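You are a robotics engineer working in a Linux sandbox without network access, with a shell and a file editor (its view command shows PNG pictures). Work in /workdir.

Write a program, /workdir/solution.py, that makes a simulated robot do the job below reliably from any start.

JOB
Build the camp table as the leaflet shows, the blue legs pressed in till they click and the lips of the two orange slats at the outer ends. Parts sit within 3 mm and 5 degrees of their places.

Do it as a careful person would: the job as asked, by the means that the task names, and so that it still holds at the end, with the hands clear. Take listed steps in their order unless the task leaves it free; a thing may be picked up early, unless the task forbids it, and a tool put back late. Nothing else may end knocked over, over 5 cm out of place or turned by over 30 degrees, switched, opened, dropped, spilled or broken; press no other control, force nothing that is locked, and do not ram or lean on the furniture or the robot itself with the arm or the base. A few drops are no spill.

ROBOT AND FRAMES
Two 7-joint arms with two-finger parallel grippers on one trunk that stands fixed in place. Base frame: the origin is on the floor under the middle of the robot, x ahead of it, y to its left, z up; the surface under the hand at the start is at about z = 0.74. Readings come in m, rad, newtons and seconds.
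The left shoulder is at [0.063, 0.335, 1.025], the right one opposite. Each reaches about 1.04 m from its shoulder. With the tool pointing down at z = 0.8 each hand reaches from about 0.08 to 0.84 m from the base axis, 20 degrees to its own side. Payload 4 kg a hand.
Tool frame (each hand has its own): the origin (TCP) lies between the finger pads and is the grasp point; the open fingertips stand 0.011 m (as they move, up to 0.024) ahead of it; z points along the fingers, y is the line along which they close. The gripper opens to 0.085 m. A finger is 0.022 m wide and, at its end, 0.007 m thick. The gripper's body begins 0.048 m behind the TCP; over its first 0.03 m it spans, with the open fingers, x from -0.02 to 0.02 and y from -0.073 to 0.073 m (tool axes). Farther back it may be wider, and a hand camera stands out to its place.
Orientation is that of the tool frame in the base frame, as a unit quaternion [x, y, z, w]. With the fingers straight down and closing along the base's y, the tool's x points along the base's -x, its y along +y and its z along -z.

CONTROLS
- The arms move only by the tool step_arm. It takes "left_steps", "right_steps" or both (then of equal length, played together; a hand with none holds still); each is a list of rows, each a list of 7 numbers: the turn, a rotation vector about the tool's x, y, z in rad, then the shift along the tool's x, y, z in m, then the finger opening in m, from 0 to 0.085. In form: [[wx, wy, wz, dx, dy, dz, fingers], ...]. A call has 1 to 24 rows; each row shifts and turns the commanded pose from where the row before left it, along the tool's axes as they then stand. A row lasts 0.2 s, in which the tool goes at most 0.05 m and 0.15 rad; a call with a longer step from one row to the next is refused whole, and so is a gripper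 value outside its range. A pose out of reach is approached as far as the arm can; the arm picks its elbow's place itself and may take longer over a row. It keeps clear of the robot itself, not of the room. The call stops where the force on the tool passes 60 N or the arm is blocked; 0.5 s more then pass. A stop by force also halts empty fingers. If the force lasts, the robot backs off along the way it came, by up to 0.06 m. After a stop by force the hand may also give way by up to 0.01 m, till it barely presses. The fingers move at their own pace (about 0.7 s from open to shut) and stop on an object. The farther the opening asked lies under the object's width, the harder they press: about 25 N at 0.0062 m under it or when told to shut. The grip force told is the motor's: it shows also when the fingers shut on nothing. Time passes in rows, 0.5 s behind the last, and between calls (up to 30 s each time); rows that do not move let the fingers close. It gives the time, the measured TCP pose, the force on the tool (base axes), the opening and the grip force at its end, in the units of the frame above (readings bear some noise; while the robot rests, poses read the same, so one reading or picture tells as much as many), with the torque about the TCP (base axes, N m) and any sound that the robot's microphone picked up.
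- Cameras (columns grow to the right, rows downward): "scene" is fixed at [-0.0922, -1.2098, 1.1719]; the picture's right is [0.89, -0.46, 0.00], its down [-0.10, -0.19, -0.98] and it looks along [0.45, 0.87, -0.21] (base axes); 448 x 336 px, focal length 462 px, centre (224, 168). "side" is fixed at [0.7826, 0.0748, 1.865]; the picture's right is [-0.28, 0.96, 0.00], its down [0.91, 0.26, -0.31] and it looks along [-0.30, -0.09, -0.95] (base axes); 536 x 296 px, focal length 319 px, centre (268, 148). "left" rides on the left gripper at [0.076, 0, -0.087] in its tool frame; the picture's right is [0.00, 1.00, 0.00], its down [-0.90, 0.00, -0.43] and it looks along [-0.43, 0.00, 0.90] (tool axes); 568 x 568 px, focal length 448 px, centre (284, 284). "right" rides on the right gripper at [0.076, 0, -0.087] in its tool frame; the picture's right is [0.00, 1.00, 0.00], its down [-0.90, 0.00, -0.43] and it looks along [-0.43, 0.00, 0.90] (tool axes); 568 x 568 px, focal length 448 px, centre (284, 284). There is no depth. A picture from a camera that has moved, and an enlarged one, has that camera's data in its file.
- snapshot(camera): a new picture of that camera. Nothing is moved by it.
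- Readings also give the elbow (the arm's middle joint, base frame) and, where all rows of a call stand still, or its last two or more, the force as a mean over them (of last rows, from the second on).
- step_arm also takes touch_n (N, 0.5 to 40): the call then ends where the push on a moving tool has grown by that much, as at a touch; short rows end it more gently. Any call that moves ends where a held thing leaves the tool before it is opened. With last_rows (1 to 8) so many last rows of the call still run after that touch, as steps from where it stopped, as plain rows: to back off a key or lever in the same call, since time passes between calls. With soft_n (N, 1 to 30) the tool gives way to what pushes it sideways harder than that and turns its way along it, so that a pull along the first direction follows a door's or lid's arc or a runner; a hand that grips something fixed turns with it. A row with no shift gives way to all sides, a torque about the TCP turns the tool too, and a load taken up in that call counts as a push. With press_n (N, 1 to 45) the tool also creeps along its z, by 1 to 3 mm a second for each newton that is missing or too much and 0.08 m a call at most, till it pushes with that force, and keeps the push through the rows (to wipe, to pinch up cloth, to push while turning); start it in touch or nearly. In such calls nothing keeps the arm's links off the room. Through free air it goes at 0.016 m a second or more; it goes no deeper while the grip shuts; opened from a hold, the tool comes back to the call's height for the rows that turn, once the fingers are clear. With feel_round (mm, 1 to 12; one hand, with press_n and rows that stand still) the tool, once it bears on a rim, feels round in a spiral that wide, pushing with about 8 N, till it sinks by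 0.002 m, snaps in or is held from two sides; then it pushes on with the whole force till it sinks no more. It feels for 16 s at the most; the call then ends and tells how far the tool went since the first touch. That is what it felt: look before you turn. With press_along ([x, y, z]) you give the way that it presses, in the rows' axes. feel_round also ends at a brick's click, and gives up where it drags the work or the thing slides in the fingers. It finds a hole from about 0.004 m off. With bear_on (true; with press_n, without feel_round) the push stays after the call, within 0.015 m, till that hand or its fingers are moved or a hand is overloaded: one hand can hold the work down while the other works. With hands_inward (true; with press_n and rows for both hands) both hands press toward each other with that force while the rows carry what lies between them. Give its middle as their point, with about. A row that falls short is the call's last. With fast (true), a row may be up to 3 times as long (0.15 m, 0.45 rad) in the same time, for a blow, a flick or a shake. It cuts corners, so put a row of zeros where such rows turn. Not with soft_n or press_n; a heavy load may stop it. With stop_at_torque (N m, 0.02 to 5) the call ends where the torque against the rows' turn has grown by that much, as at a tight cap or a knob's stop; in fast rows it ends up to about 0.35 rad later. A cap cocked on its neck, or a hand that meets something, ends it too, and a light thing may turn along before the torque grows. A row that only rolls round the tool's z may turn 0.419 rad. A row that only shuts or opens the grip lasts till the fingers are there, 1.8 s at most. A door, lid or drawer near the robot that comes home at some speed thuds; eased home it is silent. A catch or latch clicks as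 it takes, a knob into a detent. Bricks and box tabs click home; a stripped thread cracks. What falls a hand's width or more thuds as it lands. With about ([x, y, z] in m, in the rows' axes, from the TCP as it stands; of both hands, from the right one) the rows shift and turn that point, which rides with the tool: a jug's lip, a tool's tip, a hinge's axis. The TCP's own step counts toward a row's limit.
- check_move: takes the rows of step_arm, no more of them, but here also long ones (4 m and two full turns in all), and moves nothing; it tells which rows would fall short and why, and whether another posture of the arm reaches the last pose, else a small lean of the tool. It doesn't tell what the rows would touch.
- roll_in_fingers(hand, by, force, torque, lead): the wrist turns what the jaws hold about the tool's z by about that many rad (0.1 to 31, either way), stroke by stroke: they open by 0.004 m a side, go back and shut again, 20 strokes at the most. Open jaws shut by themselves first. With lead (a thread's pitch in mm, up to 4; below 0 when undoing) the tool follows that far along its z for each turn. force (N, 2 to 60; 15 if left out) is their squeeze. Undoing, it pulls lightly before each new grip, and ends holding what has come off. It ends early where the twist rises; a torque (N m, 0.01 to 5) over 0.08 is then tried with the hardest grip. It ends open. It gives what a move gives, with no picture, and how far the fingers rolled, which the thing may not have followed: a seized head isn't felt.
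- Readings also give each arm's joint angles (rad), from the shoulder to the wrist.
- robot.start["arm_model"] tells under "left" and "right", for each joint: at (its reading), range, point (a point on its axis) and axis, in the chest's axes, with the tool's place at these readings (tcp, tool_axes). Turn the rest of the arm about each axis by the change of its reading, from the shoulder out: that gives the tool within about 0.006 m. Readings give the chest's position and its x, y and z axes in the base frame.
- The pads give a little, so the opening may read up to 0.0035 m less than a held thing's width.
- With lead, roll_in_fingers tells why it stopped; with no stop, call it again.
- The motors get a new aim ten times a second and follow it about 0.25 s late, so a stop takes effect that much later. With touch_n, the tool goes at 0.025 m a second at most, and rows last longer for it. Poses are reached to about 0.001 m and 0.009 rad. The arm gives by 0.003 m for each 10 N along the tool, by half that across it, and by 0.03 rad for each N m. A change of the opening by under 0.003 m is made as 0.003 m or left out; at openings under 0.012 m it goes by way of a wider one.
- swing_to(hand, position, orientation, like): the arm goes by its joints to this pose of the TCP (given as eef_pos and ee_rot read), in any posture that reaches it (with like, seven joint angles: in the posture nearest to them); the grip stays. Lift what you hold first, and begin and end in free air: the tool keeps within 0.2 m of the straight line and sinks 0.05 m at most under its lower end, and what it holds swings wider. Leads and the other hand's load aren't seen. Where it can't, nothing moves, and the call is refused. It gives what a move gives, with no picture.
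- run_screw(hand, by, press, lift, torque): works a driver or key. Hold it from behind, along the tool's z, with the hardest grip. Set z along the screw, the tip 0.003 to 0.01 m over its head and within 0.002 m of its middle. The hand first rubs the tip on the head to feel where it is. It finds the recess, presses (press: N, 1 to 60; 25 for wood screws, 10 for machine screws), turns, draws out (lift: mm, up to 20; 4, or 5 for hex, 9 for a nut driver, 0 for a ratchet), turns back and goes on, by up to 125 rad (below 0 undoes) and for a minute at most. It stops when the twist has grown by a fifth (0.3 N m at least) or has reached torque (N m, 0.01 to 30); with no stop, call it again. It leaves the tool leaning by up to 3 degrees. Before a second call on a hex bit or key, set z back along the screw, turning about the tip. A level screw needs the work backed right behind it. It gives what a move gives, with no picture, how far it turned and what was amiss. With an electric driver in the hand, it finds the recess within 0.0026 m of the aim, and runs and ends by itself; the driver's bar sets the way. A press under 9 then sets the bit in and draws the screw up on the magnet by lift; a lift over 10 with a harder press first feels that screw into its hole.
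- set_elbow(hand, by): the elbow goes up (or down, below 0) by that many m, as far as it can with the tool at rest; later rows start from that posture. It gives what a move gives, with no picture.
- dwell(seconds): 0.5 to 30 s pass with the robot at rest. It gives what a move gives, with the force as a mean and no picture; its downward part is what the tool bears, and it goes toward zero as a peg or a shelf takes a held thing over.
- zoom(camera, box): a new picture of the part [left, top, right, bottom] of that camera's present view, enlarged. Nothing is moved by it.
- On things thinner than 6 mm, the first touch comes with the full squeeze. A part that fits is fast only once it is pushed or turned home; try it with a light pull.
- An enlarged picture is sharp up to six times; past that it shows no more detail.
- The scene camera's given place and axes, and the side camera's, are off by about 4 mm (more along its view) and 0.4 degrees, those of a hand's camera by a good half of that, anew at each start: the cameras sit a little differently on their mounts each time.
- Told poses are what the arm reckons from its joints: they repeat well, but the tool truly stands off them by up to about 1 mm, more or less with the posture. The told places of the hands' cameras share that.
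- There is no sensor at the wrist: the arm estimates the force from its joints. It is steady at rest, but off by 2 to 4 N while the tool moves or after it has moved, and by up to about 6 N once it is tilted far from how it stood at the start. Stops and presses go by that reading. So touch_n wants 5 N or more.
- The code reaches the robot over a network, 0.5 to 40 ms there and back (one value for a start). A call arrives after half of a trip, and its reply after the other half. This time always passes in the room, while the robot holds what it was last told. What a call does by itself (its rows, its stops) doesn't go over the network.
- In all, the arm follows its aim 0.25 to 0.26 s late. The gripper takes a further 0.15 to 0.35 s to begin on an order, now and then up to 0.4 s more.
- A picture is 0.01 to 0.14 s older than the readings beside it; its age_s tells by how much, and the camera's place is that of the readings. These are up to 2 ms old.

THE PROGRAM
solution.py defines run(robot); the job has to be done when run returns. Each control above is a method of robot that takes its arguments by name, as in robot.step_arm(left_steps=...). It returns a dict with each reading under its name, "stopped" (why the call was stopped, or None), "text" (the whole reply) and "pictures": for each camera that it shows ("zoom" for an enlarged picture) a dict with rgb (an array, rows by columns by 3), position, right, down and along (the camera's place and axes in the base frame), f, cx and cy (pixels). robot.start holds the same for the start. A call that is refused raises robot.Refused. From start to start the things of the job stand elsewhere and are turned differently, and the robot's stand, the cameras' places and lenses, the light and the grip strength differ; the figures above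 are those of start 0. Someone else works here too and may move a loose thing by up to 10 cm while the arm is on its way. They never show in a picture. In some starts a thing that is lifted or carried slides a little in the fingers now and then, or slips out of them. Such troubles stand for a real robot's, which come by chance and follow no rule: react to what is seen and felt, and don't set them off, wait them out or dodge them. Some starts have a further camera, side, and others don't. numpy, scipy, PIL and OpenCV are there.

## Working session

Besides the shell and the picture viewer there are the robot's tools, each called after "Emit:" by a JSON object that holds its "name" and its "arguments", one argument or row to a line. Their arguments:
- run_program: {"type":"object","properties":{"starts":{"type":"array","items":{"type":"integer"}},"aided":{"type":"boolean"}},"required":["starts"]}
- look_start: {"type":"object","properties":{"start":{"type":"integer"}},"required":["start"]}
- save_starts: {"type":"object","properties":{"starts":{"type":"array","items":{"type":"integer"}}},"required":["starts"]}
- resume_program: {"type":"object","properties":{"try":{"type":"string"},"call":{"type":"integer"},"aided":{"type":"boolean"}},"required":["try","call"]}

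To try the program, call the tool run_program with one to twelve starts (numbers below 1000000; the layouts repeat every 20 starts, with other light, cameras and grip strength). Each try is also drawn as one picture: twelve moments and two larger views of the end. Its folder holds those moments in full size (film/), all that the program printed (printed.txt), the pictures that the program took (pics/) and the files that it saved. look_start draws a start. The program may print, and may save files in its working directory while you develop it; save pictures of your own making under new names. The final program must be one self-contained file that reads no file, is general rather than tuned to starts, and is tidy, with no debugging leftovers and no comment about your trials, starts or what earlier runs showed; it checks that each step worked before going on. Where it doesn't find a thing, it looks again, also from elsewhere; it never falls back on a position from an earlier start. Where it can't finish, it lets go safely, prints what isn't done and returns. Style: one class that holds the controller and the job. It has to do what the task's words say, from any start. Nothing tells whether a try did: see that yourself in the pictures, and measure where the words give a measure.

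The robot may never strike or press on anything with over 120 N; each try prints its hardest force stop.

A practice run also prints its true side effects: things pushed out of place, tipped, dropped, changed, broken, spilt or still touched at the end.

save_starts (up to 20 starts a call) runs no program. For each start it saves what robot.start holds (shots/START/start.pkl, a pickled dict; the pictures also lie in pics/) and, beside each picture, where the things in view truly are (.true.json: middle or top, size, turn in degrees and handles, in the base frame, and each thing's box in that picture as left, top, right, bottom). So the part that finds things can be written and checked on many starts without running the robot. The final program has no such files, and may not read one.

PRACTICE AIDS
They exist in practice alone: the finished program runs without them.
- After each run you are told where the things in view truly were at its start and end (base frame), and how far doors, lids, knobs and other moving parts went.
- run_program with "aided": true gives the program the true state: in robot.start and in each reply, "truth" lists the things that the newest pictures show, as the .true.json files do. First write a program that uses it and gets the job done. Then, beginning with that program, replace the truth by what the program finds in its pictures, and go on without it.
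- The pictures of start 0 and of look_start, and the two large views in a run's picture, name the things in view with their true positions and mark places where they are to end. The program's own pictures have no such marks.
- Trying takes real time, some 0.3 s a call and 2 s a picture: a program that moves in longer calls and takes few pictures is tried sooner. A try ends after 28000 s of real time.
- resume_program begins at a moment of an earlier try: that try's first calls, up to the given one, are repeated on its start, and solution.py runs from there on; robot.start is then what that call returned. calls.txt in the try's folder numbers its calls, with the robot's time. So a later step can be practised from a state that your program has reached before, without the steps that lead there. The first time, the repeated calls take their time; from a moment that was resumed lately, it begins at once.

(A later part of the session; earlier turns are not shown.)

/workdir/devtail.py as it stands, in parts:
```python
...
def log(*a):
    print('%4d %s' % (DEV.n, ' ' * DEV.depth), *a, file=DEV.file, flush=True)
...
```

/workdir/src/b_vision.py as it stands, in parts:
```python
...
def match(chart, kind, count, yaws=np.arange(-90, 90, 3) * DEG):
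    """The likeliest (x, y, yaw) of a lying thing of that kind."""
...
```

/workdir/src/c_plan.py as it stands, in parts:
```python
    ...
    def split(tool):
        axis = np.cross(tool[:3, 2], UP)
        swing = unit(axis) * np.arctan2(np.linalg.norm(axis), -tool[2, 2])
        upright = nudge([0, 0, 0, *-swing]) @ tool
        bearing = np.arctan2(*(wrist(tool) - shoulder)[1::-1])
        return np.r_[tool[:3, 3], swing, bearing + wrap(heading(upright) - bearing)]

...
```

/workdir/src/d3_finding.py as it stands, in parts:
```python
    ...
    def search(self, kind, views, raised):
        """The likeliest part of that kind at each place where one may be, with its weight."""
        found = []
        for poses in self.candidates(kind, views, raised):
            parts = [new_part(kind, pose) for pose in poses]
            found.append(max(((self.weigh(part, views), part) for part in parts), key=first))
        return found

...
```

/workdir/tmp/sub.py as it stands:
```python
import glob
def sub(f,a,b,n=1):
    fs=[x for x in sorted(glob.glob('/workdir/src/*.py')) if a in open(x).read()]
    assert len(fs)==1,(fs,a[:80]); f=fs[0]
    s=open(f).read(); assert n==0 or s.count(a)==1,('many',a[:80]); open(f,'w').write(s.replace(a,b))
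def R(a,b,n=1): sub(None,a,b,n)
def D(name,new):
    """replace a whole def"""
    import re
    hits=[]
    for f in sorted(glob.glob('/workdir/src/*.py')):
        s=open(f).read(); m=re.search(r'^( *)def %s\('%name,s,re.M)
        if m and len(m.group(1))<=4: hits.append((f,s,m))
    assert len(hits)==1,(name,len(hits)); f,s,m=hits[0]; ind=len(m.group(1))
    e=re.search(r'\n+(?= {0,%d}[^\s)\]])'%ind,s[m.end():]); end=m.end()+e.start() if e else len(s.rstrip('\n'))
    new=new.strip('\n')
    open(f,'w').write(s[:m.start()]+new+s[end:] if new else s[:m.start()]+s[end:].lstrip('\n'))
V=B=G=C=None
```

```bash
cd /workdir && grep -E 'SETBACK|  take [lr]|fit skid v[12] |weight [0-9]+ skid' runs/049_start278/log.txt | sed -E 's/ +/ /g' | cut -c1-150 | head -40; echo; grep -E 'weight [0-9]+ leg|missing' runs/049_start275/log.txt | sed -E 's/ +/ /g; s/.* missing/missing/' | cut -c1-110 | head -24
```

```text
 35 weight 330 skid[687.2 316.4 768.2|-0.9 -0.1 85.0]
 35 weight 255 skid[768.9 -384.0 761.4|-2.9 6.2 -22.5]
 36 take right spine[586.0 -41.7 767.5|-0.4 -0.0 64.0] way[0.0 0.0 13.6|180.0 0.0 0.0]64 
 60 take left skid[687.2 316.4 768.2|-0.9 -0.1 85.0] way[32.0 0.0 16.1|180.0 0.0 0.0]38 
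 63 fit skid v1 [688.4 316.8 768.0|-0.8 -0.1 85.1] d [ 1.2 0.4 -0.2] 0.2 n475 s0.44 x0.44 
 66 fit skid v1 [688.1 316.8 767.8|-0.6 -0.2 85.0] d [-0.3 -0.1 -0.1] 0.2 n459 s0.38 x0.42 
 66 fit skid v2 [688.2 316.8 767.9|-0.5 -0.1 85.1] d [0.1 0. 0. ] 0.1 n932 s0.40 x0.43 
 66 fit skid v2 [688.2 316.8 767.9|-0.5 -0.2 85.1] d [-0. 0. 0.] 0.1 n933 s0.40 x0.43 
 66 fit skid v2 [688.7 315.9 767.7|89.8 -0.3 82.8] d [ 0.5 -0.9 -0.2] 2.3 n878 s0.21 x0.17 BAD
 66 fit skid v2 [689.1 316.6 768.5|-90.5 -0.2 85.1] d [ 0.9 -0.2 0.6] 0.1 n848 s0.24 x0.17 BAD
 74 fit skid v1 [581.9 96.6 792.9|0.3 -0.0 0.8] d [-0.2 -0.1 -0.1] 0.3 n297 s0.32 x0.35 
 81 fit skid v1 [579.7 96.4 767.6|0.1 0.1 0.5] d [-0.5 -0. -0.2] 0.3 n299 s0.29 x0.33 
 84 fit skid v1 [579.5 95.0 767.3|0.3 0.2 0.4] d [-0.1 0. -0.1] 0.2 n298 s0.30 x0.33 
 87 fit skid v1 [581.1 95.2 767.6|0.3 0.2 0.5] d [-0. -0. 0.] 0.1 n298 s0.29 x0.32 
 98 fit skid v2 [581.6 65.6 766.8|-0.1 0.5 0.8] d [-0.3 0.1 -0.6] 0.6 n952 s0.36 x0.42 
 99 take right skid[768.9 -384.0 761.4|-2.9 6.2 -22.5] way[-39.0 0.0 16.1|180.0 0.0 0.0]38 
 102 fit skid v1 [769.4 -384.1 763.3|-3.1 6.4 -22.3] d [ 0.4 -0.1 1.9] 0.3 n341 s0.58 x0.70 
 105 fit skid v1 [769.3 -383.9 762.7|-2.9 6.2 -22.3] d [-0. 0.2 -0.6] 0.2 n316 s0.51 x0.29 
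 105 SETBACK the skid is no longer where it was
 189 weight 909 skid[768.8 -383.9 761.4|-3.4 6.6 -22.4]
 189 weight 931 skid[768.8 -383.9 761.4|-3.5 6.6 -22.4]
 190 take right skid[768.8 -383.9 761.4|-3.5 6.6 -22.4] way[-39.0 0.0 16.1|180.0 0.0 0.0]38 
 193 fit skid v1 [769.6 -383.7 763.2|-2.1 6.1 -22.3] d [0.8 0.2 1.8] 1.5 n379 s0.57 x0.71 
 196 fit skid v1 [769.5 -383.9 762.9|-3.0 6.2 -22.3] d [-0.1 -0.2 -0.4] 0.9 n309 s0.52 x0.30 
 196 SETBACK the skid is no longer where it was
 283 weight 920 skid[768.8 -383.9 761.4|-3.5 6.5 -22.4]
 283 weight 919 skid[768.8 -383.9 761.4|-3.5 6.6 -22.4]
 284 take right skid[768.8 -383.9 761.4|-3.5 6.5 -22.4] way[-39.0 0.0 16.1|180.0 0.0 0.0]38 
 287 fit skid v1 [769.7 -383.9 763.4|-2.6 6.0 -22.3] d [0.8 0. 2. ] 1.1 n377 s0.57 x0.74 
 290 fit skid v1 [769.3 -383.6 762.9|-3.1 6.3 -22.3] d [-0.4 0.3 -0.4] 0.6 n309 s0.50 x0.29 
 290 SETBACK the skid is no longer where it was
 376 weight 941 skid[768.8 -383.9 761.3|-3.5 6.5 -22.4]
 376 weight 939 skid[768.8 -383.9 761.3|-3.5 6.6 -22.4]
 377 take right skid[768.8 -383.9 761.3|-3.5 6.5 -22.4] way[-39.0 0.0 16.1|180.0 0.0 0.0]38 
 380 fit skid v1 [769.6 -383.9 763.7|-4.2 5.9 -22.4] d [ 0.8 -0. 2.3] 0.9 n404 s0.55 x0.73 
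 383 fit skid v1 [769.3 -383.7 763.0|-2.9 6.0 -22.3] d [-0.3 0.2 -0.6] 1.3 n318 s0.48 x0.30 
 383 SETBACK the skid is no longer where it was
 472 weight 926 skid[768.8 -383.8 761.5|-3.4 6.6 -22.3]
 472 weight 927 skid[768.8 -383.8 761.4|-3.4 6.6 -22.3]
 473 take right skid[768.8 -383.8 761.4|-3.4 6.6 -22.3] way[-39.0 0.0 16.1|180.0 0.0 0.0]38 

 35 weight 150 leg[532.7 -384.4 764.8|-0.4 0.1 -0.0]
 35 weight 66 leg[423.7 -384.1 765.0|0.3 -0.5 -0.0]
 35 weight 125 leg[477.4 -384.1 764.9|-0.1 0.3 -0.0]
 35 weight 100 leg[368.4 -384.7 765.1|0.0 -0.2 -0.0]
 35 weight 84 leg[368.2 -384.7 763.3|0.1 -0.2 -0.0]
missing ['leg']
 300 weight 67 leg[424.0 -384.3 765.7|0.5 -0.5 -0.0]
 300 weight 64 leg[424.2 -384.3 765.4|0.0 0.8 -144.0]
 300 weight 52 leg[423.2 -384.6 855.8|-180.0 -0.2 -144.1]
 313 weight 131 leg[423.3 -384.6 765.4|-0.0 -0.2 0.0]
missing []
```

```bash
cd /workdir && grep -E 'weight [0-9]+ leg|missing|explore|review|SETBACK|find_parts' runs/049_start275/log.txt | sed -E 's/ +/ /g; s/^( ?[0-9]+).* missing/\1 missing/' | cut -c1-90 | head -30; cat > tmp/cross.py <<'EOF'
import glob,re,numpy as np
out=[]
for f in sorted(glob.glob('/workdir/runs/0[2-4]*/log.txt')):
    run=f.split('/')[-2]
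    if int(run[:3])<24: continue
    L=open(f).read().split('\n')
    for i,l in enumerate(L):
        if re.match(r'\s*\d+\s+take [lr]',l):
            fits=[];end=''
            for k in L[i+1:i+40]:
                g=re.search(r'fit (\S+) v1 .* d \[(.*?)\] .* n(\d+) s([\d.]+) x([\d.]+)',k)
                if g: fits.append(g)
                if 'SETBACK' in k: end=k.split('SETBACK')[1]; break
                if 'take =' in k or ' v2 ' in k: break
            if len(fits)>=2:
                a,b=fits[:2]; r=float(b[5])/max(float(a[5]),.01)
                if r<0.62: out.append((round(r,2),run,l.split()[0],b[1],'far',a[4],a[5],'near',b[4],b[5],b[2],end[-14:]))
for o in sorted(out): print(*o)
EOF
python tmp/cross.py
```

```text
 0 explore 
 35 find_parts 10 items 70 
 35 weight 150 leg[532.7 -384.4 764.8|-0.4 0.1 -0.0]
 35 weight 66 leg[423.7 -384.1 765.0|0.3 -0.5 -0.0]
 35 weight 125 leg[477.4 -384.1 764.9|-0.1 0.3 -0.0]
 35 weight 100 leg[368.4 -384.7 765.1|0.0 -0.2 -0.0]
 35 weight 84 leg[368.2 -384.7 763.3|0.1 -0.2 -0.0]
 61 find_parts 18 items 20 
 61 missing ['leg']
 242 SETBACK no loose leg is found
 244 review 
 268 find_parts 8 items 
 300 find_parts 18 items 20 
 300 weight 67 leg[424.0 -384.3 765.7|0.5 -0.5 -0.0]
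 300 weight 64 leg[424.2 -384.3 765.4|0.0 0.8 -144.0]
 300 weight 52 leg[423.2 -384.6 855.8|-180.0 -0.2 -144.1]
 313 find_parts 22 items 
 313 weight 131 leg[423.3 -384.6 765.4|-0.0 -0.2 0.0]
 313 missing []
0.01 030_start163 59 skid far 0.72 0.71 near 0.02 0.01 -0.4  0.2  0.2 r where it was
0.02 025_start133 94 skid far 0.54 0.53 near 0.02 0.01 0.5 0.4 0.1 r where it was
0.02 029_start226 352 rail far 0.59 0.47 near 0.01 0.01 0.  0.1 0.  r where it was
0.02 048_start270 351 rail far 0.59 0.44 near 0.01 0.01 0.2 0.1 0.  r where it was
0.02 049_start262 35 spine far 0.56 0.50 near 0.06 0.01 0.4 3.3 0.1 r where it was
0.03 025_start127 287 rail far 0.66 0.60 near 0.05 0.02  2.6  0.2 -0.  r where it was
0.03 029_start159 94 skid far 0.62 0.59 near 0.01 0.02  0.2  0.1 -0.  r where it was
0.03 031_start183 35 spine far 0.74 0.62 near 0.03 0.02  0.2 -0.4  0.1 r where it was
0.03 049_start273 35 spine far 0.55 0.34 near 0.10 0.01  0.4 -0.  -0.  r where it was
0.04 030_start160 318 rail far 0.61 0.57 near 0.05 0.02  2.3  0.4 -0.  r where it was
0.04 049_start274 273 rail far 0.52 0.46 near 0.07 0.02 -3.4  0.1 -0.  r where it was
0.05 030_start167 303 rail far 0.70 0.64 near 0.08 0.03 -0.6 -0.8  0.  r where it was
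0.05 031_start181 35 spine far 0.63 0.60 near 0.04 0.03 0.8 0.7 0.  r where it was
0.06 025_start121 35 spine far 0.55 0.50 near 0.04 0.03 0.6 1.7 0.1 r where it was
0.09 030_start170 35 spine far 0.66 0.53 near 0.02 0.05 -0.8  0.   0.  r where it was
0.1 026_start148 92 skid far 0.59 0.58 near 0.17 0.06  1.1 -0.9 -0.3 r where it was
0.2 031_start172 91 skid far 0.49 0.45 near 0.26 0.09 -12.7  -7.6  -1.9 r where it was
0.22 032_start187 59 skid far 0.61 0.45 near 0.05 0.10 -2.  -0.3  2.2 r where it was
0.27 048_start267 59 skid far 0.56 0.41 near 0.04 0.11 -1.8  0.   2.1 r where it was
0.39 031_start176 333 rail far 0.68 0.56 near 0.49 0.22  0.   9.1 -0.1 
0.39 049_start278 284 skid far 0.57 0.74 near 0.50 0.29 -0.4  0.3 -0.4 r where it was
0.41 049_start278 377 skid far 0.55 0.73 near 0.48 0.30 -0.3  0.2 -0.6 r where it was
0.41 049_start278 99 skid far 0.58 0.70 near 0.51 0.29 -0.   0.2 -0.6 r where it was
0.42 049_start278 190 skid far 0.57 0.71 near 0.52 0.30 -0.1 -0.2 -0.4 r where it was
0.43 048_start265 60 skid far 0.46 0.53 near 0.45 0.23 -0.3 -0.2 -0.6 r where it was
0.44 025_start121 355 rail far 0.46 0.36 near 0.38 0.16 -0.2 -1.2  0.1 
0.49 048_start265 152 skid far 0.46 0.53 near 0.44 0.26 -0.1  0.  -0.5 
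0.5 030_start158 93 skid far 0.75 0.86 near 0.67 0.43 -0.1  0.4 -0.6 
0.51 049_start278 473 skid far 0.58 0.71 near 0.48 0.36  0.6 -0.1 -0.1 
0.52 031_start178 93 skid far 0.71 0.89 near 0.69 0.46  0.5 -0.4  0.1 
0.54 049_start274 225 leg far 0.53 0.39 near 0.39 0.21 -0.4 -0.2 -0.7 
0.57 026_start138 96 skid far 0.69 0.88 near 0.69 0.50 -0.2  0.1 -0.5 
0.58 048_start269 93 skid far 0.54 0.52 near 0.49 0.30 -0.1  0.   0.2 
0.59 030_start168 491 bamboo far 0.91 0.93 near 0.69 0.55 -0.4 -0.1 -0.3 
0.59 048_start267 259 leg far 0.59 0.46 near 0.49 0.27 -0.2 -0.1  0.4 
0.59 048_start267 91 skid far 0.56 0.58 near 0.53 0.34 -0.1 -0.  -0.1 
0.59 048_start270 59 skid far 0.51 0.56 near 0.45 0.33 -0.1  0.1  0.2 
0.59 049_start276 36 spine far 0.51 0.49 near 0.56 0.29 -0.  -0.2 -0.2 
0.61 031_start180 480 bamboo far 0.91 0.93 near 0.71 0.57 -0.1  0.  -0.3 
0.61 048_start262 458 bamboo far 0.74 0.79 near 0.59 0.48 0.9 0.  1.7 
0.61 049_start262 56 spine far 0.58 0.46 near 0.53 0.28 -0.2  0.1 -0.2 
0.61 049_start274 34 spine far 0.53 0.41 near 0.41 0.25  0.2 -0.3  0.3 
0.62 026_start161 35 spine far 0.58 0.55 near 0.52 0.34 -0.   0.2  0.2 
0.62 031_start177 62 spine far 0.62 0.52 near 0.55 0.32 -0.3 -1.  -0.6 
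```

```bash
cd /workdir && python - <<'EOF'
exec(open('/workdir/tmp/sub.py').read())
R('''views, planned, outline = [], part.pose, 0.0''','''views, planned, least_cross = [], part.pose, 0.0''')
R('''result.cross_share < 0.47 * outline:''','''result.cross_share < least_cross:''')
R('''part.pose, outline = result.poses[0], result.cross_share''','''part.pose, least_cross = result.poses[0], min(0.25, 0.47 * result.cross_share)''')
EOF
cat src/*.py > solution.py && python -c "import solution" && awk 'length>120' solution.py | wc -l && cp solution.py old/solution_050_clean.py && diff old/solution_043_clean.py solution.py
```

```text
0
1292c1292,1293
<         bare_leg = things[0].kind == "leg" and (among(things[0], self.held.values()) or not stands(things[0]))
---
>         in_hand = among(things[0], self.held.values())     # the fingers vouch for it, and shade it
>         bare_leg = things[0].kind == "leg" and (in_hand or not stands(things[0]))
1297c1298
<             result.good = result.count >= 25 and result.share > 0.3
---
>             result.good = result.count >= 25 and result.share > (0.17 if in_hand else 0.3)
1454c1455
<         slats_missing = self.missing(*SLATS)
---
>         known = len(self.parts)
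1463,1464c1464
<         if slats_missing and not self.missing(*SLATS):
<             self.sort_slats(views)
---
>         self.sort_slats([part for part in self.parts[known:] if part.kind in SLATS], views)
1466,1468c1466,1468
<     def sort_slats(self, views):
<         """Tells the orange slats from the others by comparing their colours."""
<         def orangeness(slat):
---
>     def sort_slats(self, new_slats, views):
>         """Notes the new slats' colours, and tells the orange slats from the others by comparing all."""
>         for slat in new_slats:
1470,1473c1470,1472
<             return (paint_share(slat, views, others, "orange") - paint_share(slat, views, others, "bamboo")
<                     + 0.02 * (slat.kind == "orange"))
< 
<         slats = sorted(self.loose(*SLATS), key=orangeness, reverse=True)
---
>             orange, bamboo = (paint_share(slat, views, others, paint) for paint in ("orange", "bamboo"))
>             slat.orangeness = orange - bamboo + 0.02 * (slat.kind == "orange")
>         slats = sorted(self.loose(*SLATS), key=lambda slat: slat.orangeness, reverse=True)
1627,1629c1626,1632
<         if not (self.locate(built, views, (3, 3, 0, 0, 0, 1.2), (12, 8, 0, 0, 0, 3))
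<                 or self.locate(built, views, (30, 30, 0, 0, 0, 8))):
<             raise Setback("the frame is no longer where it was")
---
>         if not self.locate(built, views, (3, 3, 0, 0, 0, 1.2), (12, 8, 0, 0, 0, 3)):
>             wide = self.measure(built, views, (30, 30, 0, 0, 0, 8))
>             only_faint = wide.share > 0.18 and distance(wide.poses[0], built[0].pose) < 0.003
>             if not (wide.good or only_faint):
>                 raise Setback("the frame is no longer where it was")
>             for part, pose in zip(built, wide.poses):
>                 part.pose = pose
1847c1850
<         views, planned, outline = [], part.pose, 0.0
---
>         views, planned, least_cross = [], part.pose, 0.0
1853c1856
<             if not result.good or result.cross_share < 0.47 * outline:
---
>             if not result.good or result.cross_share < least_cross:
1855c1858
<             part.pose, outline = result.poses[0], result.cross_share
---
>             part.pose, least_cross = result.poses[0], min(0.25, 0.47 * result.cross_share)
```

Emit:
{"name": "run_program", "arguments": {
  "starts": [279,280,281,282,283,284,285,287,288,289,290,291]
}}

```text
start 279: the program ran to its end; ended at 754 s after 628 calls; force stops 0; side effects: none; picture: runs/050_start279/film.png
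truly, at the start (base frame, m): table spine middle [0.279, 0.106, 0.767], turned 116.0 degrees; black table skid middle [0.618, 0.445, 0.752], turned -170.0 degrees; pegged table rail middle [0.492, -0.121, 0.77], turned -91.0 degrees; black table skid middle [0.524, -0.357, 0.767], turned 151.0 degrees; pegged table rail middle [0.548, 0.133, 0.77], turned -96.0 degrees; bamboo slat middle [0.355, 0.484, 0.769], turned -90.0 degrees; bamboo slat middle [0.355, 0.416, 0.769], turned -90.0 degrees; bamboo slat middle [0.355, 0.348, 0.769], turned -90.0 degrees; bamboo slat middle [0.357, -0.102, 0.769], turned -90.0 degrees; bamboo slat middle [0.357, -0.17, 0.769], turned -90.0 degrees; orange edge slat middle [0.356, 0.28, 0.773], turned -90.0 degrees; orange edge slat middle [0.357, -0.238, 0.773], turned -90.0 degrees; blue table leg middle [0.272, -0.311, 0.813], turned -90.0 degrees; blue table leg middle [0.327, -0.311, 0.813], turned -90.0 degrees; blue table leg middle [0.382, -0.311, 0.813], turned -90.0 degrees; blue table leg middle [0.437, -0.31, 0.813], turned -90.0 degrees
truly, at the end (base frame, m): table spine middle [0.36, 0.093, 0.767], turned 90.0 degrees; black table skid middle [0.361, -0.013, 0.767], turned 90.0 degrees; pegged table rail middle [0.431, 0.093, 0.854], turned -90.0 degrees; black table skid middle [0.359, 0.198, 0.767], turned 90.0 degrees; pegged table rail middle [0.291, 0.092, 0.854], turned -90.0 degrees; bamboo slat middle [0.361, 0.008, 0.863], turned -90.0 degrees; bamboo slat middle [0.36, 0.177, 0.863], turned -90.0 degrees; bamboo slat middle [0.36, 0.135, 0.863], turned -90.0 degrees; bamboo slat middle [0.361, 0.093, 0.863], turned -90.0 degrees; bamboo slat middle [0.362, 0.051, 0.863], turned -90.0 degrees;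 orange edge slat middle [0.36, 0.218, 0.868], turned 90.0 degrees; orange edge slat middle [0.361, -0.033, 0.868], turned -90.0 degrees; blue table leg middle [0.431, -0.012, 0.808], turned -89.0 degrees; blue table leg middle [0.291, -0.013, 0.808], turned -29.0 degrees; blue table leg middle [0.289, 0.198, 0.808], turned -29.0 degrees; blue table leg middle [0.429, 0.198, 0.808], turned -30.0 degrees
the table is built

start 280: the program ran to its end; ended at 860 s after 693 calls; force stops 0; side effects: none; picture: runs/050_start280/film.png
truly, at the start (base frame, m): table spine middle [0.408, 0.043, 0.767], turned -36.0 degrees; black table skid middle [0.699, 0.263, 0.76], turned -78.0 degrees; pegged table rail middle [0.561, -0.023, 0.77], turned -94.0 degrees; black table skid middle [0.641, -0.294, 0.764], turned 48.0 degrees; pegged table rail middle [0.618, -0.018, 0.77], turned -88.0 degrees; bamboo slat middle [0.418, 0.395, 0.769], turned -90.0 degrees; bamboo slat middle [0.418, 0.327, 0.769], turned -90.0 degrees; bamboo slat middle [0.418, 0.259, 0.769], turned -90.0 degrees; bamboo slat middle [0.418, -0.191, 0.769], turned -90.0 degrees; bamboo slat middle [0.418, -0.259, 0.769], turned -90.0 degrees; orange edge slat middle [0.418, 0.191, 0.773], turned -90.0 degrees; orange edge slat middle [0.418, -0.327, 0.773], turned -90.0 degrees; blue table leg middle [0.333, -0.4, 0.813], turned -90.0 degrees; blue table leg middle [0.388, -0.4, 0.813], turned -90.0 degrees; blue table leg middle [0.443, -0.4, 0.813], turned -90.0 degrees; blue table leg middle [0.498, -0.4, 0.813], turned -90.0 degrees
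truly, at the end (base frame, m): table spine middle [0.421, 0.0, 0.767], turned -91.0 degrees; black table skid middle [0.419, -0.106, 0.767], turned -91.0 degrees; pegged table rail middle [0.351, 0.001, 0.854], turned -91.0 degrees; black table skid middle [0.423, 0.105, 0.767], turned 89.0 degrees; pegged table rail middle [0.491, -0.002, 0.854], turned -91.0 degrees; bamboo slat middle [0.419, -0.084, 0.863], turned -91.0 degrees; bamboo slat middle [0.423, 0.084, 0.863], turned -91.0 degrees; bamboo slat middle [0.422, 0.041, 0.863], turned -91.0 degrees; bamboo slat middle [0.422, -0.001, 0.863], turned -91.0 degrees; bamboo slat middle [0.421, -0.042, 0.863], turned -91.0 degrees; orange edge slat middle [0.424, 0.125, 0.868], turned 89.0 degrees; orange edge slat middle [0.419, -0.126, 0.868], turned -91.0 degrees; blue table leg middle [0.349, -0.105, 0.808], turned -60.0 degrees; blue table leg middle [0.489, -0.107, 0.808], turned -52.0 degrees; blue table leg middle [0.353, 0.107, 0.808], turned -12.0 degrees; blue table leg middle [0.493, 0.103, 0.808], turned -31.0 degrees
setback: the spine left the left hand
setback: the spine does not sit in its place
the table is built

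start 281: the program ran to its end; ended at 807 s after 658 calls; force stops 0; side effects: none; picture: runs/050_start281/film.png
truly, at the start (base frame, m): table spine middle [0.542, -0.038, 0.767], turned -47.0 degrees; black table skid middle [0.768, 0.396, 0.767], turned 87.0 degrees; pegged table rail middle [0.699, 0.006, 0.77], turned -90.0 degrees; black table skid middle [0.804, -0.368, 0.762], turned -100.0 degrees; pegged table rail middle [0.749, 0.006, 0.77], turned -90.0 degrees; bamboo slat middle [0.566, 0.412, 0.769], turned -90.0 degrees; bamboo slat middle [0.566, 0.344, 0.769], turned -90.0 degrees; bamboo slat middle [0.566, 0.276, 0.769], turned -90.0 degrees; bamboo slat middle [0.563, -0.174, 0.769], turned -90.0 degrees; bamboo slat middle [0.562, -0.242, 0.769], turned -90.0 degrees; orange edge slat middle [0.565, 0.208, 0.773], turned -90.0 degrees; orange edge slat middle [0.562, -0.31, 0.773], turned -90.0 degrees; blue table leg middle [0.477, -0.383, 0.813], turned -90.0 degrees; blue table leg middle [0.532, -0.383, 0.813], turned -90.0 degrees; blue table leg middle [0.587, -0.383, 0.813], turned -90.0 degrees; blue table leg middle [0.642, -0.384, 0.813], turned -90.0 degrees
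truly, at the end (base frame, m): table spine middle [0.541, 0.016, 0.767], turned -90.0 degrees; black table skid middle [0.542, 0.121, 0.767], turned 90.0 degrees; pegged table rail middle [0.472, 0.016, 0.854], turned 90.0 degrees; black table skid middle [0.54, -0.089, 0.767], turned -90.0 degrees; pegged table rail middle [0.611, 0.015, 0.854], turned -90.0 degrees; bamboo slat middle [0.541, -0.068, 0.863], turned -90.0 degrees; bamboo slat middle [0.542, 0.099, 0.863], turned -90.0 degrees; bamboo slat middle [0.542, 0.058, 0.863], turned -90.0 degrees; bamboo slat middle [0.542, 0.016, 0.863], turned -90.0 degrees; bamboo slat middle [0.541, -0.027, 0.863], turned -90.0 degrees; orange edge slat middle [0.542, 0.142, 0.868], turned 89.0 degrees; orange edge slat middle [0.541, -0.111, 0.868], turned -90.0 degrees; blue table leg middle [0.47, -0.089, 0.808], turned -61.0 degrees; blue table leg middle [0.61, -0.089, 0.808], turned -62.0 degrees; blue table leg middle [0.472, 0.122, 0.808], turned -43.0 degrees; blue table leg middle [0.612, 0.121, 0.808], turned -61.0 degrees
the table is built

start 282: the program ran to its end; ended at 855 s after 693 calls; force stops 0; side effects: none; picture: runs/050_start282/film.png
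truly, at the start (base frame, m): table spine middle [0.429, -0.079, 0.767], turned 176.0 degrees; black table skid middle [0.683, 0.315, 0.752], turned 3.0 degrees; pegged table rail middle [0.586, 0.013, 0.77], turned -90.0 degrees; black table skid middle [0.694, -0.32, 0.752], turned -179.0 degrees; pegged table rail middle [0.636, 0.014, 0.77], turned -90.0 degrees; bamboo slat middle [0.449, 0.418, 0.769], turned -90.0 degrees; bamboo slat middle [0.449, 0.35, 0.769], turned -90.0 degrees; bamboo slat middle [0.45, 0.282, 0.769], turned -90.0 degrees; bamboo slat middle [0.452, -0.168, 0.769], turned -90.0 degrees; bamboo slat middle [0.453, -0.236, 0.769], turned -90.0 degrees; orange edge slat middle [0.45, 0.214, 0.773], turned -90.0 degrees; orange edge slat middle [0.453, -0.304, 0.773], turned -90.0 degrees; blue table leg middle [0.369, -0.378, 0.813], turned -90.0 degrees; blue table leg middle [0.424, -0.378, 0.813], turned -90.0 degrees; blue table leg middle [0.479, -0.377, 0.813], turned -90.0 degrees; blue table leg middle [0.534, -0.377, 0.813], turned -90.0 degrees
truly, at the end (base frame, m): table spine middle [0.45, 0.022, 0.767], turned 90.0 degrees; black table skid middle [0.45, 0.127, 0.767], turned 90.0 degrees; pegged table rail middle [0.38, 0.022, 0.854], turned -90.0 degrees; black table skid middle [0.451, -0.083, 0.767], turned -90.0 degrees; pegged table rail middle [0.521, 0.023, 0.854], turned -90.0 degrees; bamboo slat middle [0.451, -0.061, 0.863], turned -90.0 degrees; bamboo slat middle [0.45, 0.107, 0.863], turned -90.0 degrees; bamboo slat middle [0.451, 0.065, 0.863], turned -90.0 degrees; bamboo slat middle [0.451, 0.022, 0.863], turned -90.0 degrees; bamboo slat middle [0.451, -0.019, 0.863], turned -90.0 degrees; orange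 edge slat middle [0.45, 0.149, 0.868], turned 90.0 degrees; orange edge slat middle [0.451, -0.104, 0.868], turned -90.0 degrees; blue table leg middle [0.381, -0.083, 0.808], turned -59.0 degrees; blue table leg middle [0.521, -0.082, 0.808], turned -60.0 degrees; blue table leg middle [0.38, 0.127, 0.808], turned -29.0 degrees; blue table leg middle [0.52, 0.128, 0.808], turned -29.0 degrees
setback: the spine is no longer where it was
the table is built

start 283: the program ran to its end; ended at 892 s after 710 calls; force stops 0; side effects: none; picture: runs/050_start283/film.png
truly, at the start (base frame, m): table spine middle [0.535, 0.044, 0.767], turned 35.0 degrees; black table skid middle [0.823, 0.436, 0.761], turned -101.0 degrees; pegged table rail middle [0.695, 0.099, 0.77], turned -91.0 degrees; black table skid middle [0.83, -0.197, 0.76], turned -120.0 degrees; pegged table rail middle [0.787, 0.038, 0.749], turned 91.0 degrees; bamboo slat middle [0.565, 0.506, 0.769], turned -91.0 degrees; bamboo slat middle [0.564, 0.438, 0.769], turned -91.0 degrees; bamboo slat middle [0.564, 0.37, 0.769], turned -91.0 degrees; bamboo slat middle [0.558, -0.08, 0.769], turned -91.0 degrees; bamboo slat middle [0.557, -0.148, 0.769], turned -91.0 degrees; orange edge slat middle [0.563, 0.302, 0.773], turned -91.0 degrees; orange edge slat middle [0.556, -0.216, 0.773], turned -91.0 degrees; blue table leg middle [0.47, -0.288, 0.813], turned -91.0 degrees; blue table leg middle [0.525, -0.289, 0.813], turned -91.0 degrees; blue table leg middle [0.58, -0.289, 0.813], turned -91.0 degrees; blue table leg middle [0.635, -0.29, 0.813], turned -91.0 degrees
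truly, at the end (base frame, m): table spine middle [0.535, 0.111, 0.767], turned 90.0 degrees; black table skid middle [0.535, 0.006, 0.767], turned -90.0 degrees; pegged table rail middle [0.466, 0.111, 0.854], turned -90.0 degrees; black table skid middle [0.536, 0.216, 0.767], turned -90.0 degrees; pegged table rail middle [0.606, 0.111, 0.854], turned 90.0 degrees; bamboo slat middle [0.536, 0.026, 0.863], turned -90.0 degrees; bamboo slat middle [0.537, 0.195, 0.863], turned -90.0 degrees; bamboo slat middle [0.535, 0.153, 0.863], turned -91.0 degrees; bamboo slat middle [0.536, 0.111, 0.863], turned -91.0 degrees; bamboo slat middle [0.536, 0.069, 0.863], turned -90.0 degrees; orange edge slat middle [0.537, 0.237, 0.868], turned 90.0 degrees; orange edge slat middle [0.536, -0.016, 0.868], turned -90.0 degrees; blue table leg middle [0.606, 0.215, 0.808], turned -60.0 degrees; blue table leg middle [0.605, 0.005, 0.808], turned -61.0 degrees; blue table leg middle [0.465, 0.006, 0.808], turned -61.0 degrees; blue table leg middle [0.466, 0.216, 0.808], turned -31.0 degrees
the table is built

start 284: the program ran to its end; ended at 866 s after 688 calls; force stops 0; side effects: none; picture: runs/050_start284/film.png
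truly, at the start (base frame, m): table spine middle [0.487, -0.141, 0.767], turned -160.0 degrees; black table skid middle [0.722, 0.339, 0.767], turned -102.0 degrees; pegged table rail middle [0.66, -0.072, 0.77], turned -90.0 degrees; black table skid middle [0.753, -0.462, 0.763], turned -54.0 degrees; pegged table rail middle [0.71, -0.072, 0.77], turned -90.0 degrees; bamboo slat middle [0.527, 0.333, 0.769], turned -90.0 degrees; bamboo slat middle [0.527, 0.265, 0.769], turned -90.0 degrees; bamboo slat middle [0.526, 0.197, 0.769], turned -90.0 degrees; bamboo slat middle [0.525, -0.253, 0.769], turned -90.0 degrees; bamboo slat middle [0.525, -0.321, 0.769], turned -90.0 degrees; orange edge slat middle [0.526, 0.129, 0.773], turned -90.0 degrees; orange edge slat middle [0.524, -0.389, 0.773], turned -90.0 degrees; blue table leg middle [0.439, -0.461, 0.813], turned -90.0 degrees; blue table leg middle [0.494, -0.461, 0.813], turned -90.0 degrees; blue table leg middle [0.549, -0.462, 0.813], turned -90.0 degrees; blue table leg middle [0.604, -0.462, 0.813], turned -90.0 degrees
truly, at the end (base frame, m): table spine middle [0.501, -0.059, 0.767], turned -89.0 degrees; black table skid middle [0.5, 0.046, 0.767], turned -88.0 degrees; pegged table rail middle [0.432, -0.061, 0.854], turned -89.0 degrees; black table skid middle [0.504, -0.165, 0.767], turned 92.0 degrees; pegged table rail middle [0.571, -0.057, 0.854], turned 91.0 degrees; bamboo slat middle [0.502, -0.143, 0.863], turned 92.0 degrees; bamboo slat middle [0.5, 0.025, 0.863], turned -88.0 degrees; bamboo slat middle [0.501, -0.017, 0.863], turned -88.0 degrees; bamboo slat middle [0.502, -0.059, 0.863], turned -88.0 degrees; bamboo slat middle [0.502, -0.101, 0.863], turned -88.0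 degrees; orange edge slat middle [0.499, 0.067, 0.868], turned 91.0 degrees; orange edge slat middle [0.503, -0.185, 0.868], turned -88.0 degrees; blue table leg middle [0.57, 0.048, 0.808], turned -29.0 degrees; blue table leg middle [0.43, 0.044, 0.808], turned 1.0 degrees; blue table leg middle [0.434, -0.167, 0.808], turned -28.0 degrees; blue table leg middle [0.574, -0.162, 0.808], turned -59.0 degrees
setback: the bamboo left the left hand
the table is built

start 285: the program ran to its end; ended at 779 s after 633 calls; force stops 0; side effects: none; picture: runs/050_start285/film.png
truly, at the start (base frame, m): table spine middle [0.443, 0.098, 0.767], turned -122.0 degrees; black table skid middle [0.686, 0.357, 0.765], turned 112.0 degrees; pegged table rail middle [0.603, 0.09, 0.77], turned -90.0 degrees; black table skid middle [0.72, -0.241, 0.752], turned 15.0 degrees; pegged table rail middle [0.653, 0.09, 0.77], turned -90.0 degrees; bamboo slat middle [0.468, 0.495, 0.769], turned -90.0 degrees; bamboo slat middle [0.468, 0.427, 0.769], turned -90.0 degrees; bamboo slat middle [0.468, 0.359, 0.769], turned -90.0 degrees; bamboo slat middle [0.468, -0.091, 0.769], turned -90.0 degrees; bamboo slat middle [0.468, -0.159, 0.769], turned -90.0 degrees; orange edge slat middle [0.468, 0.291, 0.773], turned -90.0 degrees; orange edge slat middle [0.468, -0.227, 0.773], turned -90.0 degrees; blue table leg middle [0.383, -0.3, 0.813], turned -90.0 degrees; blue table leg middle [0.438, -0.3, 0.813], turned -90.0 degrees; blue table leg middle [0.493, -0.3, 0.813], turned -90.0 degrees; blue table leg middle [0.548, -0.3, 0.813], turned -90.0 degrees
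truly, at the end (base frame, m): table spine middle [0.451, 0.099, 0.767], turned -90.0 degrees; black table skid middle [0.45, 0.204, 0.767], turned 91.0 degrees; pegged table rail middle [0.381, 0.098, 0.854], turned -90.0 degrees; black table skid middle [0.452, -0.007, 0.767], turned 91.0 degrees; pegged table rail middle [0.521, 0.1, 0.854], turned -90.0 degrees; bamboo slat middle [0.452, 0.014, 0.863], turned -89.0 degrees; bamboo slat middle [0.451, 0.183, 0.863], turned -89.0 degrees; bamboo slat middle [0.45, 0.141, 0.863], turned -89.0 degrees; bamboo slat middle [0.451, 0.099, 0.863], turned -90.0 degrees; bamboo slat middle [0.451, 0.057, 0.863], turned -89.0 degrees; orange edge slat middle [0.45, 0.225, 0.868], turned 91.0 degrees; orange edge slat middle [0.452, -0.027, 0.868], turned -89.0 degrees; blue table leg middle [0.382, -0.008, 0.808], turned -29.0 degrees; blue table leg middle [0.522, -0.006, 0.808], turned -60.0 degrees; blue table leg middle [0.38, 0.203, 0.808], turned -29.0 degrees; blue table leg middle [0.52, 0.205, 0.808], turned 0.0 degrees
the table is built

start 287: the program ran to its end; ended at 807 s after 652 calls; force stops 0; side effects: none; picture: runs/050_start287/film.png
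truly, at the start (base frame, m): table spine middle [0.354, -0.017, 0.767], turned 142.0 degrees; black table skid middle [0.606, 0.424, 0.767], turned 162.0 degrees; pegged table rail middle [0.543, 0.019, 0.77], turned -92.0 degrees; black table skid middle [0.646, -0.264, 0.762], turned 84.0 degrees; pegged table rail middle [0.593, 0.018, 0.77], turned -92.0 degrees; bamboo slat middle [0.42, 0.428, 0.769], turned -92.0 degrees; bamboo slat middle [0.418, 0.36, 0.769], turned -92.0 degrees; bamboo slat middle [0.416, 0.292, 0.769], turned -92.0 degrees; bamboo slat middle [0.403, -0.158, 0.769], turned -92.0 degrees; bamboo slat middle [0.401, -0.226, 0.769], turned -92.0 degrees; orange edge slat middle [0.414, 0.224, 0.773], turned -92.0 degrees; orange edge slat middle [0.399, -0.294, 0.773], turned -92.0 degrees; blue table leg middle [0.312, -0.364, 0.813], turned -92.0 degrees; blue table leg middle [0.367, -0.366, 0.813], turned -92.0 degrees; blue table leg middle [0.422, -0.367, 0.813], turned -92.0 degrees; blue table leg middle [0.477, -0.369, 0.813], turned -92.0 degrees
truly, at the end (base frame, m): table spine middle [0.411, 0.033, 0.767], turned 88.0 degrees; black table skid middle [0.407, -0.072, 0.767], turned 88.0 degrees; pegged table rail middle [0.341, 0.035, 0.854], turned -92.0 degrees; black table skid middle [0.415, 0.138, 0.767], turned 88.0 degrees; pegged table rail middle [0.482, 0.03, 0.854], turned -92.0 degrees; bamboo slat middle [0.409, -0.052, 0.863], turned -92.0 degrees; bamboo slat middle [0.414, 0.116, 0.863], turned -92.0 degrees; bamboo slat middle [0.413, 0.075, 0.863], turned -92.0 degrees; bamboo slat middle [0.411, 0.033, 0.863], turned -92.0 degrees; bamboo slat middle [0.411, -0.01, 0.863], turned -92.0 degrees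; orange edge slat middle [0.416, 0.159, 0.868], turned 88.0 degrees; orange edge slat middle [0.407, -0.093, 0.868], turned -93.0 degrees; blue table leg middle [0.337, -0.07, 0.808], turned -34.0 degrees; blue table leg middle [0.477, -0.075, 0.808], turned -64.0 degrees; blue table leg middle [0.345, 0.14, 0.808], turned -34.0 degrees; blue table leg middle [0.485, 0.135, 0.808], turned -35.0 degrees
the table is built

start 288: the program ran to its end; ended at 822 s after 665 calls; force stops 0; side effects: none; picture: runs/050_start288/film.png
truly, at the start (base frame, m): table spine middle [0.359, -0.017, 0.767], turned -92.0 degrees; black table skid middle [0.541, 0.327, 0.767], turned -28.0 degrees; pegged table rail middle [0.504, -0.057, 0.77], turned -90.0 degrees; black table skid middle [0.607, -0.412, 0.763], turned -95.0 degrees; pegged table rail middle [0.539, -0.045, 0.77], turned 89.0 degrees; bamboo slat middle [0.366, 0.347, 0.769], turned -90.0 degrees; bamboo slat middle [0.366, 0.279, 0.769], turned -90.0 degrees; bamboo slat middle [0.367, 0.211, 0.769], turned -90.0 degrees; bamboo slat middle [0.37, -0.239, 0.769], turned -90.0 degrees; bamboo slat middle [0.37, -0.307, 0.769], turned -90.0 degrees; orange edge slat middle [0.367, 0.143, 0.773], turned -90.0 degrees; orange edge slat middle [0.371, -0.375, 0.773], turned -90.0 degrees; blue table leg middle [0.286, -0.448, 0.813], turned -90.0 degrees; blue table leg middle [0.341, -0.448, 0.813], turned -90.0 degrees; blue table leg middle [0.396, -0.448, 0.813], turned -90.0 degrees; blue table leg middle [0.451, -0.447, 0.813], turned -90.0 degrees
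truly, at the end (base frame, m): table spine middle [0.369, -0.052, 0.767], turned -89.0 degrees; black table skid middle [0.371, -0.157, 0.767], turned -89.0 degrees; pegged table rail middle [0.44, -0.05, 0.854], turned -89.0 degrees; black table skid middle [0.367, 0.054, 0.767], turned -89.0 degrees; pegged table rail middle [0.299, -0.053, 0.854], turned 91.0 degrees; bamboo slat middle [0.37, -0.136, 0.863], turned -88.0 degrees; bamboo slat middle [0.368, 0.032, 0.863], turned -89.0 degrees; bamboo slat middle [0.369, -0.01, 0.863], turned -89.0 degrees; bamboo slat middle [0.369, -0.051, 0.863], turned -89.0 degrees; bamboo slat middle [0.37, -0.094, 0.863], turned -89.0 degrees; orange edge slat middle [0.367, 0.075, 0.868], turned 91.0 degrees; orange edge slat middle [0.371, -0.178, 0.868], turned -89.0 degrees; blue table leg middle [0.301, -0.158, 0.808], turned -28.0 degrees; blue table leg middle [0.441, -0.155, 0.808], turned -28.0 degrees; blue table leg middle [0.437, 0.055, 0.808], turned 2.0 degrees; blue table leg middle [0.297, 0.052, 0.808], turned 2.0 degrees
setback: the spine is no longer where it was
the table is built

start 289: the program ran to its end; ended at 813 s after 665 calls; force stops 0; side effects: none; picture: runs/050_start289/film.png
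truly, at the start (base frame, m): table spine middle [0.309, 0.044, 0.767], turned 119.0 degrees; black table skid middle [0.605, 0.378, 0.752], turned -178.0 degrees; pegged table rail middle [0.5, 0.046, 0.77], turned -92.0 degrees; black table skid middle [0.585, -0.344, 0.752], turned -179.0 degrees; pegged table rail middle [0.55, 0.044, 0.77], turned -92.0 degrees; bamboo slat middle [0.377, 0.455, 0.769], turned -92.0 degrees; bamboo slat middle [0.375, 0.387, 0.769], turned -92.0 degrees; bamboo slat middle [0.373, 0.319, 0.769], turned -92.0 degrees; bamboo slat middle [0.36, -0.131, 0.769], turned -92.0 degrees; bamboo slat middle [0.358, -0.199, 0.769], turned -92.0 degrees; orange edge slat middle [0.371, 0.251, 0.773], turned -92.0 degrees; orange edge slat middle [0.356, -0.267, 0.773], turned -92.0 degrees; blue table leg middle [0.269, -0.338, 0.813], turned -92.0 degrees; blue table leg middle [0.324, -0.339, 0.813], turned -92.0 degrees; blue table leg middle [0.379, -0.341, 0.813], turned -92.0 degrees; blue table leg middle [0.434, -0.342, 0.813], turned -92.0 degrees
truly, at the end (base frame, m): table spine middle [0.369, 0.06, 0.767], turned 89.0 degrees; black table skid middle [0.367, -0.045, 0.767], turned -91.0 degrees; pegged table rail middle [0.299, 0.061, 0.854], turned -91.0 degrees; black table skid middle [0.371, 0.165, 0.767], turned -91.0 degrees; pegged table rail middle [0.439, 0.059, 0.854], turned -91.0 degrees; bamboo slat middle [0.367, -0.024, 0.863], turned -91.0 degrees; bamboo slat middle [0.371, 0.144, 0.863], turned -91.0 degrees; bamboo slat middle [0.37, 0.102, 0.863], turned -91.0 degrees; bamboo slat middle [0.369, 0.06, 0.863], turned -91.0 degrees; bamboo slat middle [0.368, 0.018, 0.863], turned -91.0 degrees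; orange edge slat middle [0.371, 0.186, 0.868], turned 89.0 degrees; orange edge slat middle [0.367, -0.066, 0.868], turned -91.0 degrees; blue table leg middle [0.297, -0.045, 0.808], turned -33.0 degrees; blue table leg middle [0.437, -0.046, 0.808], turned -63.0 degrees; blue table leg middle [0.301, 0.166, 0.808], turned -33.0 degrees; blue table leg middle [0.441, 0.163, 0.808], turned -33.0 degrees
the table is built

start 290: the program ran to its end; ended at 842 s after 659 calls; force stops 0; side effects: none; picture: runs/050_start290/film.png
truly, at the start (base frame, m): table spine middle [0.501, -0.009, 0.767], turned 56.0 degrees; black table skid middle [0.827, 0.322, 0.761], turned -85.0 degrees; pegged table rail middle [0.688, -0.027, 0.77], turned -92.0 degrees; black table skid middle [0.793, -0.378, 0.752], turned -177.0 degrees; pegged table rail middle [0.738, -0.029, 0.77], turned -92.0 degrees; bamboo slat middle [0.564, 0.381, 0.769], turned -92.0 degrees; bamboo slat middle [0.562, 0.313, 0.769], turned -92.0 degrees; bamboo slat middle [0.56, 0.245, 0.769], turned -92.0 degrees; bamboo slat middle [0.548, -0.205, 0.769], turned -92.0 degrees; bamboo slat middle [0.546, -0.272, 0.769], turned -92.0 degrees; orange edge slat middle [0.558, 0.177, 0.773], turned -92.0 degrees; orange edge slat middle [0.544, -0.34, 0.773], turned -92.0 degrees; blue table leg middle [0.457, -0.411, 0.813], turned -92.0 degrees; blue table leg middle [0.512, -0.413, 0.813], turned -92.0 degrees; blue table leg middle [0.567, -0.414, 0.813], turned -92.0 degrees; blue table leg middle [0.622, -0.416, 0.813], turned -92.0 degrees
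truly, at the end (base frame, m): table spine middle [0.525, -0.01, 0.767], turned 89.0 degrees; black table skid middle [0.522, -0.115, 0.767], turned -91.0 degrees; pegged table rail middle [0.455, -0.008, 0.854], turned -91.0 degrees; black table skid middle [0.527, 0.095, 0.767], turned -91.0 degrees; pegged table rail middle [0.595, -0.011, 0.854], turned -91.0 degrees; bamboo slat middle [0.523, -0.094, 0.863], turned -91.0 degrees; bamboo slat middle [0.526, 0.075, 0.863], turned -91.0 degrees; bamboo slat middle [0.525, 0.033, 0.863], turned -91.0 degrees; bamboo slat middle [0.525, -0.009, 0.863], turned -91.0 degrees; bamboo slat middle [0.524, -0.051, 0.863], turned -91.0 degrees; orange edge slat middle [0.527, 0.117, 0.868], turned 89.0 degrees; orange edge slat middle [0.522, -0.136, 0.868], turned -91.0 degrees; blue table leg middle [0.452, -0.114, 0.808], turned -63.0 degrees; blue table leg middle [0.592, -0.116, 0.808], turned -63.0 degrees; blue table leg middle [0.457, 0.097, 0.808], turned -33.0 degrees; blue table leg middle [0.597, 0.094, 0.808], turned -63.0 degrees
setback: the skid is no longer where it was
the table is built

start 291: the program ran to its end; ended at 771 s after 633 calls; force stops 0; side effects: none; picture: runs/050_start291/film.png
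truly, at the start (base frame, m): table spine middle [0.547, 0.037, 0.767], turned 148.0 degrees; black table skid middle [0.824, 0.388, 0.762], turned -110.0 degrees; pegged table rail middle [0.713, 0.055, 0.77], turned -90.0 degrees; black table skid middle [0.803, -0.303, 0.764], turned 129.0 degrees; pegged table rail middle [0.763, 0.055, 0.77], turned -90.0 degrees; bamboo slat middle [0.579, 0.46, 0.769], turned -90.0 degrees; bamboo slat middle [0.579, 0.392, 0.769], turned -90.0 degrees; bamboo slat middle [0.579, 0.324, 0.769], turned -90.0 degrees; bamboo slat middle [0.578, -0.126, 0.769], turned -90.0 degrees; bamboo slat middle [0.578, -0.194, 0.769], turned -90.0 degrees; orange edge slat middle [0.578, 0.256, 0.773], turned -90.0 degrees; orange edge slat middle [0.578, -0.262, 0.773], turned -90.0 degrees; blue table leg middle [0.493, -0.335, 0.813], turned -90.0 degrees; blue table leg middle [0.548, -0.335, 0.813], turned -90.0 degrees; blue table leg middle [0.603, -0.335, 0.813], turned -90.0 degrees; blue table leg middle [0.658, -0.335, 0.813], turned -90.0 degrees
truly, at the end (base frame, m): table spine middle [0.553, 0.062, 0.767], turned 90.0 degrees; black table skid middle [0.553, -0.043, 0.767], turned -90.0 degrees; pegged table rail middle [0.483, 0.063, 0.854], turned 90.0 degrees; black table skid middle [0.553, 0.168, 0.767], turned 90.0 degrees; pegged table rail middle [0.622, 0.062, 0.854], turned -90.0 degrees; bamboo slat middle [0.553, -0.022, 0.863], turned -91.0 degrees; bamboo slat middle [0.553, 0.146, 0.863], turned -90.0 degrees; bamboo slat middle [0.553, 0.104, 0.863], turned -91.0 degrees; bamboo slat middle [0.553, 0.062, 0.863], turned -90.0 degrees; bamboo slat middle [0.553, 0.021, 0.863], turned -90.0 degrees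; orange edge slat middle [0.553, 0.188, 0.868], turned 89.0 degrees; orange edge slat middle [0.552, -0.064, 0.868], turned -90.0 degrees; blue table leg middle [0.623, -0.043, 0.808], turned -61.0 degrees; blue table leg middle [0.483, 0.168, 0.808], turned -31.0 degrees; blue table leg middle [0.623, 0.167, 0.808], turned -61.0 degrees; blue table leg middle [0.483, -0.043, 0.808], turned -60.0 degrees
the table is built
```

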